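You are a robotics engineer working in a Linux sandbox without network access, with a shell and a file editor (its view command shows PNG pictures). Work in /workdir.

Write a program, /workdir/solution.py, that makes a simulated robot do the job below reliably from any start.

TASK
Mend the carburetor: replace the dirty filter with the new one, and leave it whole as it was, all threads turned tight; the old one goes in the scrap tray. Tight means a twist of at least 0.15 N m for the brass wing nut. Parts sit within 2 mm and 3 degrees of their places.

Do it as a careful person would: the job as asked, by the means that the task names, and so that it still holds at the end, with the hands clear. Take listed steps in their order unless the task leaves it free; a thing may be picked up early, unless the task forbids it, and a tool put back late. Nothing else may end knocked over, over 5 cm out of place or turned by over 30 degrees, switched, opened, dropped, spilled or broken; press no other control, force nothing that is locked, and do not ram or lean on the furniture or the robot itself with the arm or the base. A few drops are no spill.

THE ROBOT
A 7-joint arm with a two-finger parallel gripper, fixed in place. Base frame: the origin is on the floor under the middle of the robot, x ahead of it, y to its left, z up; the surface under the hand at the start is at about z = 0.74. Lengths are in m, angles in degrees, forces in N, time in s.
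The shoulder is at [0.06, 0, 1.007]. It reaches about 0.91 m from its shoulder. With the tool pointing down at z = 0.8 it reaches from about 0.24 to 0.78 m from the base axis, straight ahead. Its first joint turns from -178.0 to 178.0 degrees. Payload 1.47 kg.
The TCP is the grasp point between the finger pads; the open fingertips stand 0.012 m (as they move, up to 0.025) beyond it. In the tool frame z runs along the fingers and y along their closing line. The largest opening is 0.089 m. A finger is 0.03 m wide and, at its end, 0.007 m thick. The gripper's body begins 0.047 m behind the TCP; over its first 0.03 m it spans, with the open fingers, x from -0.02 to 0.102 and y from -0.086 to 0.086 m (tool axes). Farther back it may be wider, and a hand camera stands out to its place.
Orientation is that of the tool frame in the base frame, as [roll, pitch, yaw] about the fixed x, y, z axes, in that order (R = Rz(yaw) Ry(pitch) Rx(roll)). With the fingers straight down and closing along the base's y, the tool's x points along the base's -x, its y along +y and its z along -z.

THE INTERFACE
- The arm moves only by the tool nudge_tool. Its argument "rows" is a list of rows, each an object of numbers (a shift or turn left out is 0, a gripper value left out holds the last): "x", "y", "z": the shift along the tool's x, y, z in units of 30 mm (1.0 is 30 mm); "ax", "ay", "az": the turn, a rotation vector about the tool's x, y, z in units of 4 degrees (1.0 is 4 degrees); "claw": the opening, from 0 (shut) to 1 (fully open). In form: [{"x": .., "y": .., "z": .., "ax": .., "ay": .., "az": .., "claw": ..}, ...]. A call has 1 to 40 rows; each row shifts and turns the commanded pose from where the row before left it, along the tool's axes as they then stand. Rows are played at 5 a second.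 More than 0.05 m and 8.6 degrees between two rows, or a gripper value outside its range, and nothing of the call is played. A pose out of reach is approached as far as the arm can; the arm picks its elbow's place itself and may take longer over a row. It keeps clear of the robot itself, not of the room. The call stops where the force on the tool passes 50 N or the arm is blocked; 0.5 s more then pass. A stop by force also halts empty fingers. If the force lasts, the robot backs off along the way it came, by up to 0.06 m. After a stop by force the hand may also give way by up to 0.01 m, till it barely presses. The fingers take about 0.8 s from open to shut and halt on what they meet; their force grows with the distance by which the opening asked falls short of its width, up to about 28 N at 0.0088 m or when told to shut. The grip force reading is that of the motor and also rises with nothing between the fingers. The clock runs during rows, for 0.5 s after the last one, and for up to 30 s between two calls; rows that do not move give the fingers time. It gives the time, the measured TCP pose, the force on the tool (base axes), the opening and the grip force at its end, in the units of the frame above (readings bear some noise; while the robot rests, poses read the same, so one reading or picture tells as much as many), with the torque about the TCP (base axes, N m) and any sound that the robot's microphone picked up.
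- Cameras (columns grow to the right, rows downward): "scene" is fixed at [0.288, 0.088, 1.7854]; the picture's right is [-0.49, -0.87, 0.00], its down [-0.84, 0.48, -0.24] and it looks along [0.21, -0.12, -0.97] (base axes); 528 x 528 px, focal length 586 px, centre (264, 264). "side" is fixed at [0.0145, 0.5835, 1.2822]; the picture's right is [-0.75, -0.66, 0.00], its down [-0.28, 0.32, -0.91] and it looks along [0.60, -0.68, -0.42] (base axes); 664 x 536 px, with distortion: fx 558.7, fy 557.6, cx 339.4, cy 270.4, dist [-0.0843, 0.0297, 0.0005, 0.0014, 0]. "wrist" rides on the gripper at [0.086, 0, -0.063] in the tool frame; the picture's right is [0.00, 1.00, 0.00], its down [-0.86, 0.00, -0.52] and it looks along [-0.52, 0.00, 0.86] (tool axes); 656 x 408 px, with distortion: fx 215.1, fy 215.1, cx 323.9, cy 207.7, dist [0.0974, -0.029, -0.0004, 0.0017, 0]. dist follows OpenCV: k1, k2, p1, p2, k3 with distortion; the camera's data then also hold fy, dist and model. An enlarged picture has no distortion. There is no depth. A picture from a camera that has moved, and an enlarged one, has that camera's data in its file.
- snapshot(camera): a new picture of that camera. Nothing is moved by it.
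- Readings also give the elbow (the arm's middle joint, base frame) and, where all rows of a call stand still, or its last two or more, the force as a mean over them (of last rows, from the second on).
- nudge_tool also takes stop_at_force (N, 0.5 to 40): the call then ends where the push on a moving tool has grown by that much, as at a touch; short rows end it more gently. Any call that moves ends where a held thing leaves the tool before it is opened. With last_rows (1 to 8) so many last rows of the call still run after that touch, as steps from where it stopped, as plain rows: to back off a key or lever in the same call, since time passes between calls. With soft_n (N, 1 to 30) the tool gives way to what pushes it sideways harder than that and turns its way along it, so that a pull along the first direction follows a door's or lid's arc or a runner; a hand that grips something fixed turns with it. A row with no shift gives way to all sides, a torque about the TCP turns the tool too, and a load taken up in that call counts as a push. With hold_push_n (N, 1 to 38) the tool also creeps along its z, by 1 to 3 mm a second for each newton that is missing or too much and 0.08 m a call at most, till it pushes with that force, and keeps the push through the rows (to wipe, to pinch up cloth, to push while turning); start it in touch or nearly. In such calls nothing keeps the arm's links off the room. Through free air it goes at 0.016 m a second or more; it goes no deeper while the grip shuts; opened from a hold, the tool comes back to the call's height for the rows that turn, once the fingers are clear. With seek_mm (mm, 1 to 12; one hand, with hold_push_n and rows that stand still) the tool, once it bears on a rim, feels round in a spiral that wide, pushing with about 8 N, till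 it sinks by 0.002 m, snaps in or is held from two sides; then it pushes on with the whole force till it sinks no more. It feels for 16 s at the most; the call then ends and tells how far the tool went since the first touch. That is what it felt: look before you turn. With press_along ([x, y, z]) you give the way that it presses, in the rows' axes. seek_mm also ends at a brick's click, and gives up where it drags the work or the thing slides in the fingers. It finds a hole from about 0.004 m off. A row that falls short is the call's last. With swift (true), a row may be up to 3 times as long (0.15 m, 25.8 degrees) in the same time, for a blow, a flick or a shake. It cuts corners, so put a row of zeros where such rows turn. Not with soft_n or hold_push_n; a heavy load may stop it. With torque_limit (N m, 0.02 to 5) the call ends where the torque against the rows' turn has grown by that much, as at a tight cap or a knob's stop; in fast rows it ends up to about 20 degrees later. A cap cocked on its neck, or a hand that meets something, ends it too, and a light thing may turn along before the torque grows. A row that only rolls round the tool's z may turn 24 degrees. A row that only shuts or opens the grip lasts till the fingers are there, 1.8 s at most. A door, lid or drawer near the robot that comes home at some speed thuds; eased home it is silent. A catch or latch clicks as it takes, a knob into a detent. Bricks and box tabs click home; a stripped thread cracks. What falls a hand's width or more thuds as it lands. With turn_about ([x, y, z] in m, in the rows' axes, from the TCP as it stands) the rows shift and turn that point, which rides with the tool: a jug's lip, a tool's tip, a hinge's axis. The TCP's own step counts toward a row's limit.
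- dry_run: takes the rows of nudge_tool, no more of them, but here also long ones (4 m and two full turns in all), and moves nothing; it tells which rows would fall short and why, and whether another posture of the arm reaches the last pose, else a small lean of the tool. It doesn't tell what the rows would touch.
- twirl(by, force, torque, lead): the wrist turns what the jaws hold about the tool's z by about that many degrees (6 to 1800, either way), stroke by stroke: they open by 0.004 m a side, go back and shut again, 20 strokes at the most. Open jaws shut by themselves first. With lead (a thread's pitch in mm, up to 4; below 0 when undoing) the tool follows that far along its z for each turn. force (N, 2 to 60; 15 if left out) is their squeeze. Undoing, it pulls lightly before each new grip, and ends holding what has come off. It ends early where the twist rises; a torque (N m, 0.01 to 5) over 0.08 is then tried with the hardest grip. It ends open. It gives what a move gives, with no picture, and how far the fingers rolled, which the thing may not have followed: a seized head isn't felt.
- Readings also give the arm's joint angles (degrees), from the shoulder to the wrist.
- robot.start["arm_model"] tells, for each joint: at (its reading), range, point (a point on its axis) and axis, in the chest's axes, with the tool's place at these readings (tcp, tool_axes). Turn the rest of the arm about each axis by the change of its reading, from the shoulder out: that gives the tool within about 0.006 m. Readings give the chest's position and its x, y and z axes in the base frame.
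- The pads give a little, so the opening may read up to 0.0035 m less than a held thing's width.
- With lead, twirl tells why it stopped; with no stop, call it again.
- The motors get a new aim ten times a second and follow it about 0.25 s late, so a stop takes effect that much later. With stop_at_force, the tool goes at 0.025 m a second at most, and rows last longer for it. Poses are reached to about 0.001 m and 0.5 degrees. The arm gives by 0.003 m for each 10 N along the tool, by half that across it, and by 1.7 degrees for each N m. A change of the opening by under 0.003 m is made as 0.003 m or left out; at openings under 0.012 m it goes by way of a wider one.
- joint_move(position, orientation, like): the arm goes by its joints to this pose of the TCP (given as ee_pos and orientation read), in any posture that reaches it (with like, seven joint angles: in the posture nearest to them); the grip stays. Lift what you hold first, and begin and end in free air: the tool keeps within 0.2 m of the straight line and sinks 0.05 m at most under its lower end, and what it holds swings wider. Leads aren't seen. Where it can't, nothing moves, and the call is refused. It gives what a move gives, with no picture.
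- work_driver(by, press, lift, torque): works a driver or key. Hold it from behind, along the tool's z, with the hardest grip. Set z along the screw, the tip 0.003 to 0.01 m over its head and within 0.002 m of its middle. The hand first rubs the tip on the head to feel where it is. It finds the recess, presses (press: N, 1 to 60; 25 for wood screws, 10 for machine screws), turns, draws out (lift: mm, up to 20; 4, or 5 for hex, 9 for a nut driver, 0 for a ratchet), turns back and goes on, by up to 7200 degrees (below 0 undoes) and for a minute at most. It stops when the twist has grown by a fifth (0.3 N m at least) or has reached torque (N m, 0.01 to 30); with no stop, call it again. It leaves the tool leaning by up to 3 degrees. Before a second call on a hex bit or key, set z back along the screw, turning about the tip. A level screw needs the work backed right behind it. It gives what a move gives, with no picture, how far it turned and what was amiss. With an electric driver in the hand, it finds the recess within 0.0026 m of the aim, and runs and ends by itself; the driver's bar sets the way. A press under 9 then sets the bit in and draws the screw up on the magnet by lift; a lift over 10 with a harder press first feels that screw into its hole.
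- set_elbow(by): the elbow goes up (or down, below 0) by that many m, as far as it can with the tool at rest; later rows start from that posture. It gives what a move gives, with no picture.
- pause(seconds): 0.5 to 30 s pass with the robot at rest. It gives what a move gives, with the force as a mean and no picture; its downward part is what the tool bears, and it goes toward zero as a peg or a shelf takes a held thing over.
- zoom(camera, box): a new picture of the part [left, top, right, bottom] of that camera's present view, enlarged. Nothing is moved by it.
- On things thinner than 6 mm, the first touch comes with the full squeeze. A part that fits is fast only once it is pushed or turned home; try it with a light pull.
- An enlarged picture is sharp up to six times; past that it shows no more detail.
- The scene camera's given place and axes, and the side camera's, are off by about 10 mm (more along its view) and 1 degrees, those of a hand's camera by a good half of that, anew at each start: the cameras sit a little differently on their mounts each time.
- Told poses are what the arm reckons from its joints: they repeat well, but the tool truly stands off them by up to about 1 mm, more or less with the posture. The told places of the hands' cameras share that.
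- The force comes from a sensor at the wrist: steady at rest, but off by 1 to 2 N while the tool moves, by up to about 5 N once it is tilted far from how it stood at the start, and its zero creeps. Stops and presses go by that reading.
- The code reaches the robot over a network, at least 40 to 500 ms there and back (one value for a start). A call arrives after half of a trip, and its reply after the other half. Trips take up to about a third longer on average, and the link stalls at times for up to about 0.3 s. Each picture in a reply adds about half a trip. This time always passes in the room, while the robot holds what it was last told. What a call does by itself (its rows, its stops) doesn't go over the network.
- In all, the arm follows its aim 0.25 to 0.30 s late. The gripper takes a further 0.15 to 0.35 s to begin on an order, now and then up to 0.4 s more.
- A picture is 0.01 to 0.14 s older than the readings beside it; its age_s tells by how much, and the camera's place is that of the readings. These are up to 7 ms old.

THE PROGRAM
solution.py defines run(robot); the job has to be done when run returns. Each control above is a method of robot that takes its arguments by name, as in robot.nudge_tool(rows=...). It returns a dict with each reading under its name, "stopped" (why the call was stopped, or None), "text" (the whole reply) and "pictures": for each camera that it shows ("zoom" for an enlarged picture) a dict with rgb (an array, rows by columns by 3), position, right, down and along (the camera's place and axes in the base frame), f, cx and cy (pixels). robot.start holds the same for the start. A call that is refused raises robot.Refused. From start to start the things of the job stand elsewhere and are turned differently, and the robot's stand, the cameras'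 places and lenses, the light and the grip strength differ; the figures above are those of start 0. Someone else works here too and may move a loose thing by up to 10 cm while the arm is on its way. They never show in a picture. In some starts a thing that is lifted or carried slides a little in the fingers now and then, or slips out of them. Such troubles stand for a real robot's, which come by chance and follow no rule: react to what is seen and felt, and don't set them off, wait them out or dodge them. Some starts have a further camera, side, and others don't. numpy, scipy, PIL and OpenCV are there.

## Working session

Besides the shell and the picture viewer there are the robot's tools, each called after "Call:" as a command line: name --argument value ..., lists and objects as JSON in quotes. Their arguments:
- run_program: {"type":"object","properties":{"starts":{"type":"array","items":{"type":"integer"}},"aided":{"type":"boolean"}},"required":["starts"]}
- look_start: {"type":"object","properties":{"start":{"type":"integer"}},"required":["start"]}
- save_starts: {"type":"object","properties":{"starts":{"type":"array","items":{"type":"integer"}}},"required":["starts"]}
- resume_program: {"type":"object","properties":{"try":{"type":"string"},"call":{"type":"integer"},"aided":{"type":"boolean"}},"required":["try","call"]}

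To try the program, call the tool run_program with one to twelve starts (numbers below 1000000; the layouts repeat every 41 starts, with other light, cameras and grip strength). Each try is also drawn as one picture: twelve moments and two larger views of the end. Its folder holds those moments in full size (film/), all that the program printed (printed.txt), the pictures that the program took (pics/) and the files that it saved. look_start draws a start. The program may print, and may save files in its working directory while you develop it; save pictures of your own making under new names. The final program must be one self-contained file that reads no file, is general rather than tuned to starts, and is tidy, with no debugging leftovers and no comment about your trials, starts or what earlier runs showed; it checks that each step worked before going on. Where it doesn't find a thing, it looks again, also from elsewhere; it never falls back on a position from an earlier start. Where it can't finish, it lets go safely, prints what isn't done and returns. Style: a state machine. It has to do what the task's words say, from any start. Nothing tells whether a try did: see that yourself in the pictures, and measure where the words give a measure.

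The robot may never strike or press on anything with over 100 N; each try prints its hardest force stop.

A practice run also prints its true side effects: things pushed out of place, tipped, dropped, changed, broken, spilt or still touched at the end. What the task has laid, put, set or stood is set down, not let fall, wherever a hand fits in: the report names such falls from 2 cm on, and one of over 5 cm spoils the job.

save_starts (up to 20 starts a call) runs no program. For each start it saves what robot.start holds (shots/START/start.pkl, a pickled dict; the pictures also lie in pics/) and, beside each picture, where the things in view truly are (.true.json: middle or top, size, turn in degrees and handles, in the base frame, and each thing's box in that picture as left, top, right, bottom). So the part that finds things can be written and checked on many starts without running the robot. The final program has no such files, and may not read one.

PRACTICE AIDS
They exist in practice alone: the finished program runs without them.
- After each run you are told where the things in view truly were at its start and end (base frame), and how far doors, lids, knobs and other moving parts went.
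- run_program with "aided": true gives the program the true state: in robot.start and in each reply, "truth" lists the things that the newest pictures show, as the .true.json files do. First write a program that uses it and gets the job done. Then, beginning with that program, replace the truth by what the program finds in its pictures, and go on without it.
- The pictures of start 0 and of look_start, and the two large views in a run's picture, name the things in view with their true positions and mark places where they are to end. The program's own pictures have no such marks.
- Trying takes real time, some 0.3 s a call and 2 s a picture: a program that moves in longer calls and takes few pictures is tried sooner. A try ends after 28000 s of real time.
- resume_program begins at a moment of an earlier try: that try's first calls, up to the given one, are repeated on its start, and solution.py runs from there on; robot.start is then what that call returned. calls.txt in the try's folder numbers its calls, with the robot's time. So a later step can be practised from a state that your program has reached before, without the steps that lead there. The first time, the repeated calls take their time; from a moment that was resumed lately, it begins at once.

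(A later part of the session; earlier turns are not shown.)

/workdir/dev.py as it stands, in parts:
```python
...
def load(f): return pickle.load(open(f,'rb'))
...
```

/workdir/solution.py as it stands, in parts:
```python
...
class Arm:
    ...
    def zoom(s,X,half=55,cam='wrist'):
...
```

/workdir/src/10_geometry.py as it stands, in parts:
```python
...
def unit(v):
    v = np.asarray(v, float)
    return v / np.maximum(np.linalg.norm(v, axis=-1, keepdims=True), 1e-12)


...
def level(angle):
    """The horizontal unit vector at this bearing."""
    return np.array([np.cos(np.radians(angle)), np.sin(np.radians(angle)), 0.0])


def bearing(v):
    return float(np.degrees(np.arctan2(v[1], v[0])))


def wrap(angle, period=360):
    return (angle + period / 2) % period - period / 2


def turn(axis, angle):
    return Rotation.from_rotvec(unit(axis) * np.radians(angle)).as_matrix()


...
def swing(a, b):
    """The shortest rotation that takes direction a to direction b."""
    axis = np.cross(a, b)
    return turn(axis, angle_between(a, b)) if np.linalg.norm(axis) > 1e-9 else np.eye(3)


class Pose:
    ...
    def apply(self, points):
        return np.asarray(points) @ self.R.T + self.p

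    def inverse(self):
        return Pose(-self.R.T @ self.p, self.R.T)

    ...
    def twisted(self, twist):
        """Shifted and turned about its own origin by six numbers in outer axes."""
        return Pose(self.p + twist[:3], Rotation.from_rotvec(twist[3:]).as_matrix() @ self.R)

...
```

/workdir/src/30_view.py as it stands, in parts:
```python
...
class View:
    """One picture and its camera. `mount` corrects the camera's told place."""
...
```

```bash
cd /workdir && grep -rhoi "stopped[^\[]*" runs/*/calls.txt runs/*/printed.txt runs/*/log.txt | sed 's/[0-9.]\+/N/g' | sort | uniq -c | sort -rn | head -20; grep -h QUIT runs/*/printed.txt | sort | uniq | head; sed -n 1,12p runs/012_start3/calls.txt; python3 - <<'E'
exec(open('dev.py').read())
d=load('runs/012_start3/v07_calnut.pkl'); print({k:v for k,v in d['p'].items() if k!='rgb'})
d=load('runs/012_start3/v01_survey.pkl'); print({k:v for k,v in d['p'].items() if k!='rgb'})
import json
s=load('shots/0/start.pkl'); print(s.keys()); print(s['text'][:3000]); print(s['arm_model'])
print(json.load(open(glob.glob('shots/0/pics/*scene.true.json')[0])))
E
```

```text
     36 stopped in row N: the force on the tool'] 
     18 stopped in row N: the force on the tool changed by as much a'] 
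     14 stopped in row N: the force on the tool '] 
      7 stopped in row N: the held thing left the tool; the commanded pose is now the measured one
      7 stopped in row N: the force on the tool changed by as much as was asked; the commanded pose now lies on the row's line, as far along as the tool got"]
      7 stopped in row N: the force on the tool changed by as much as was asked; the commanded pose now lies on the row's line, as far along as the tool got 
      4 stopped in row N: the held thing left th'] 
      2 stopped in row N: the held thing left t'] 
      2 stopped in row N: the force on the tool changed by as much '] 
      1 stopped in row N: the torque grew by the'] 
      1 stopped in row N: the torque grew by the amount asked; the commanded pose is now the measured one
      1 stopped in row N: the force on the tool passed its limit at N N (the readings are from after the stop); the commanded pose is now the measured one
      1 stopped in row N: the force on the tool passed its limit at '] 
QUIT stopped in row 11: the held thing left the tool; the commanded pose is now the measured one
QUIT stopped in row 1: the held thing left the tool; the commanded pose is now the measured one
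QUIT stopped in row 5: the force on the tool passed its limit at 60 N (the readings are from after the stop); the commanded pose is now the measured one
QUIT stopped in row 6: the held thing left the tool; the commanded pose is now the measured one
1 3.3 s joint_move
2 3.5 s snapshot
3 3.7 s snapshot
4 5.9 s nudge_tool
5 6.9 s nudge_tool
6 7.8 s nudge_tool
7 8.7 s nudge_tool
8 8.9 s zoom
9 10.6 s nudge_tool
10 10.8 s zoom
11 12.3 s nudge_tool
12 12.5 s zoom
{'position': array([0.59, 0.16, 1.01]), 'right': array([ 1., -0.,  0.]), 'down': array([-0.  , -0.85,  0.52]), 'along': array([ 0.  , -0.52, -0.85]), 'f': 1290.9, 'cx': 327.7, 'cy': 66.9, 'age_s': 0.041}
{'position': array([0.54, 0.  , 1.18]), 'right': array([ 0., -1.,  0.]), 'down': array([-0.86,  0.  ,  0.52]), 'along': array([-0.52, -0.  , -0.86]), 'f': 215.1, 'cx': 323.9, 'cy': 207.7, 'fy': 215.1, 'dist': array([ 0.1 , -0.03, -0.  ,  0.  ,  0.  ]), 'model': 'radial', 'age_s': 0.028}
dict_keys(['stopped', 'text', 't', 'ee_pos', 'orientation', 'contact_force', 'wrist_torque', 'width', 'finger_force', 'joint angles', 'elbow', 'chest position', 'chest axes', 'pictures', 'arm_model'])
t: 0.0
ee_pos: [0.4374, -0.1876, 1.1614]
orientation: [180.0, -0.1, 179.9]
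contact_force: [0.0, 0.0, 0.0]
wrist_torque: [0.0, -0.01, 0.0]
width: 0.0887
finger_force: 0.1
joint angles: [-54.2, -9.1, 24.4, 93.7, 3.7, 94.6, 150.3]
elbow: [0.0779, 0.0119, 1.304]
chest position: [-0.0001, -0.0, 1.0068]
chest axes: [[1.0, 0.0, 0.0], [0.0, 1.0, 0.0], [0.0, 0.0, 1.0]]
{'at': [-54.17, -9.1, 24.41, 93.72, 3.7, 94.61, 150.31], 'range': [[-175.0, 175.0], [-116.0, 118.0], [-175.0, 175.0], [-3.0, 181.0], [-175.0, 175.0], [-95.0, 178.0], [-175.0, 175.0]], 'point': [[0.06, 0.0, 0.0], [0.06, 0.0, 0.0], [0.0329, 0.0376, 0.2893], [0.0781, 0.012, 0.2969], [0.3717, -0.1499, 0.4012], [0.3717, -0.1499, 0.4012], [0.4376, -0.1877, 0.3042]], 'axis': [[0.0, 0.0, 1.0], [0.8108, 0.5853, 0.0], [-0.0926, 0.1282, 0.9874], [0.4995, 0.8638, -0.0654], [0.8655, -0.4945, 0.0796], [0.4961, 0.8682, -0.001], [-0.0011, -0.0005, -1.0]], 'slides': [False, False, False, False, False, False, False], 'tcp': [0.4374, -0.1877, 0.1544], 'tool_axes': [[-1.0, 0.001, 0.0011], [0.001, 1.0, -0.0005], [-0.0011, -0.0005, -1.0]]}
{'time_s': 0.0, 'things': [{'name': 'new filter', 'centre': [0.499, 0.182, 0.762], 'size': [0.14, 0.14, 0.045], 'yaw': 104.0, 'tilt': 0, 'foot_top_z': [0.74, 0.785], 'box': [107, 296, 192, 379]}, {'name': 'air cleaner cover', 'centre': [0.59, 0.02, 0.886], 'size': [0.15, 0.15, 0.02], 'yaw': -90.0, 'tilt': 0, 'foot_top_z': [0.876, 0.896], 'box': [154, 187, 247, 276]}, {'name': 'brass wing nut', 'centre': [0.59, 0.02, 0.905], 'size': [0.034, 0.013, 0.017], 'yaw': -90.0, 'tilt': 0, 'foot_top_z': [0.896, 0.913], 'box': [189, 219, 209, 231]}, {'name': 'dirty filter', 'centre': [0.59, 0.02, 0.858], 'size': [0.14, 0.14, 0.045], 'yaw': -90.0, 'tilt': 0, 'foot_top_z': [0.835, 0.88], 'box': [179, 255, 240, 278]}, {'name': 'scrap tray', 'top': [0.59, -0.24, 0.744], 'size': [0.18, 0.18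], 'yaw': -90.0}, {'name': 'scrap tray', 'centre': [0.59, -0.24, 0.755], 'size': [0.19, 0.19, 0.03], 'yaw': -90.0, 'tilt': 0, 'foot_top_z': [0.74, 0.77], 'box': [260, 119, 393, 249]}]}
```

View /workdir/start0/pics/000_side.png

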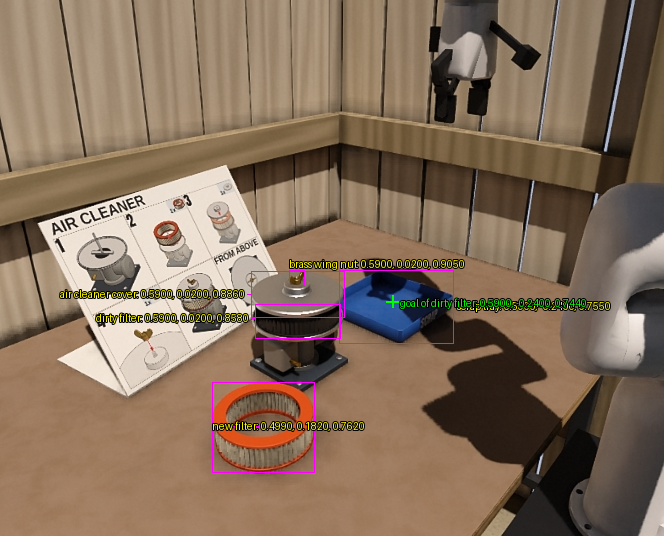

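```bash
cd /workdir && cat > src/25_hand.py <<'E'


# ---------------------------------------------------------------------- hand

FULL_OPENING = 0.089


def hand_down(point, heading):
    """The tool pointing down, with its camera side towards `heading`."""
    return Pose(point, np.column_stack([level(heading), level(heading - 90), -UP]))


def tip_reach(width):
    """How far the fingertips stand beyond the TCP at this opening."""
    return float(np.interp(width, [0, 0.012, 0.02, 0.04, 0.06, 0.075, 0.089],
                           [0.0241, 0.025, 0.025, 0.0239, 0.0208, 0.017, 0.012]))


def finger_boxes(width):
    """Both fingers as boxes (low corner, high corner) in the tool frame."""
    tip, gap = tip_reach(width), width / 2
    boxes = []
    for side in (-1, 1):
        for inner, outer, half, back, front in ((gap, gap + 0.008, 0.011, tip - 0.008, tip),
                                                (gap, gap + 0.008, 0.015, tip - 0.02, tip - 0.008),
                                                (gap, gap + 0.016, 0.015, tip - 0.05, tip - 0.02),
                                                (gap - 0.002, gap + 0.04, 0.02, -0.05, tip - 0.05)):
            ys = sorted((side * inner, side * outer))
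            boxes.append((np.array([-half, ys[0], back]), np.array([half, ys[1], front])))
    return boxes
E
cat > src/40_arm.py <<'E'


# ----------------------------------------------------------------------- arm

class Setback(Exception):
    """A step did not work; it may be tried again after a new look."""


class Arm:
    """Cartesian moves, the gripper and the cameras. `aim` is the commanded pose."""

    SHOULDER = np.array([0.06, 0, 1.007])

    def __init__(self, robot):
        self.robot = robot
        self.note(robot.pause(seconds=0.5))
        self.aim = self.pose
        self.mount = Pose()
        lens = View(robot.snapshot(camera="wrist")["pictures"]["wrist"])
        self.eye = self.pose.inverse() @ lens.told
        self.focal, self.centre, self.size = lens.focal, lens.centre, lens.size

    def note(self, reading):
        turned = Rotation.from_euler("xyz", reading["orientation"], degrees=True)
        self.pose = Pose(reading["ee_pos"], turned.as_matrix())
        self.width = reading["width"]
        self.force = np.array(reading["contact_force"])
        self.torque = np.array(reading["wrist_torque"])
        self.wrist = reading["joint angles"][6]

    def azimuth(self, point):
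        return bearing(point - self.SHOULDER)

    def unwind(self):
        """Go to a plain posture with the last joint in the middle of its range."""
        self.note(self.robot.joint_move(position=[0.45, 0, 1.15], orientation=[180, 0, 0],
                                        like=[0, 0, 0, 90, 0, 90, 0]))
        self.aim = self.pose

    def play(self, rows, **options):
        """Play rows; true if a touch or a twist that was asked for ended them."""
        reading = self.robot.nudge_tool(rows=rows, **options)
        self.note(reading)
        stopped = reading["stopped"]
        if stopped:
            self.aim = self.pose
            if "asked" not in stopped:
                raise Setback(stopped)
        return bool(stopped)

    def rows(self, start, target, step, turn_step, wrist):
        relative = start.R.T @ target.R
        lean = Rotation.from_matrix(swing(UP, relative[:, 2])).as_rotvec()
        roll = bearing((Rotation.from_rotvec(-lean).as_matrix() @ relative)[:, 0])
        if abs(roll) > 10:
            wrist += wrap(self.azimuth(target.p) - self.azimuth(start.p))
            roll = wrap(wrist + roll) - wrist
        count = int(np.ceil(max(np.linalg.norm(target.p - start.p) / step, 1e-9,
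                                np.hypot(np.degrees(np.linalg.norm(lean)), roll) / turn_step)))
        turns = [start.R @ Rotation.from_rotvec(lean * t).as_matrix() @ turn(UP, roll * t)
                 for t in np.linspace(0, 1, count + 1)]
        rows = []
        for before, after in zip(turns, turns[1:]):
            shift = before.T @ (target.p - start.p) / count / 0.03
            twist = Rotation.from_matrix(before.T @ after).as_rotvec(degrees=True) / 4
            rows.append(dict(zip(("x", "y", "z", "ax", "ay", "az"), map(float, [*shift, *twist]))))
        return rows

    def move(self, target, step=0.03, turn_step=8, **options):
        """Go straight to `target`; true if the stop that `options` ask for came first."""
        start = self.aim
        rows = self.rows(start, target, step, turn_step, self.wrist)
        self.aim = target
        for first in range(0, len(rows), 40):
            if self.play(rows[first:first + 40], **options):
                if "stop_at_force" in options:
                    way = unit(target.p - start.p)
                    self.aim = Pose(start.p + way * (way @ (self.pose.p - start.p)), self.pose.R)
                    if np.allclose(start.R, target.R):
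                        self.aim.R = target.R
                return True
        return False

    def settle(self):
        """In free air, take out what the arm stands off its aim."""
        target = self.aim
        for _ in range(3):
            shift = self.pose.p - target.p
            twist = Rotation.from_matrix(self.pose.R @ target.R.T).as_rotvec()
            if np.linalg.norm(shift) < 0.0005 and np.linalg.norm(twist) < 0.0045:
                break
            self.aim = target.twisted(0.6 * np.concatenate([shift, twist]))
            self.move(target)

    def open(self, width):
        self.play([{"claw": float(np.clip(width / FULL_OPENING, 0, 1))}])

    def rest(self, seconds=0.5):
        self.note(self.robot.pause(seconds=seconds))

    def look(self, point=None, radius=None):
        """A picture from the wrist: all of it, or enlarged around `point`."""
        if point is None:
            picture = self.robot.snapshot(camera="wrist")["pictures"]["wrist"]
        else:
            local = (self.pose @ self.eye @ self.mount).inverse().apply(point)
            half = np.clip(self.focal[0] * radius / local[2] / self.size[1], 0.085, 0.5) * self.size
            middle = np.clip(local[:2] / local[2] * self.focal + self.centre, half, self.size - half)
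            box = [int(round(v)) for v in (*(middle - half), *(middle + half))]
            picture = self.robot.zoom(camera="wrist", box=box)["pictures"]["zoom"]
        return View(picture, self.mount, [(self.pose, *box) for box in finger_boxes(self.width)])
E
cat > exp2.py <<'E'

import pickle
def run(robot):
    a=Arm(robot); a.unwind(); a.open(0.089)
    out=[]
    for cam,head in (((0.50,0,1.28),0),((0.45,-0.2,1.28),-30),((0.45,0.2,1.28),30)):
        t=hand_down([0,0,0],head); e=t@a.eye; t.R=swing(e.axis,-UP)@t.R; t.p=np.array(cam)-t.R@a.eye.p
        a.move(t); q=robot.snapshot(camera='wrist')
        out.append(dict(p=q['pictures']['wrist'],truth=q.get('truth'),pos=a.pose.p,R=a.pose.R,w=a.width))
        print(a.pose.p-t.p,a.wrist)
    q=robot.snapshot(camera='scene'); out.append(dict(p=q['pictures']['scene'],truth=q.get('truth'),pos=a.pose.p,R=a.pose.R,w=a.width))
    pickle.dump(out,open('over.pkl','wb'))
    r=robot.dry_run(rows=[dict(x=3)]*6); print(r if len(str(r))<900 else str(r)[:900])
    r=robot.dry_run(rows=[dict(x=-1)]); print(r if len(str(r))<900 else str(r)[:900])
E
cat src/[0-4]*.py exp2.py > solution.py
```

```text
(no output)
```

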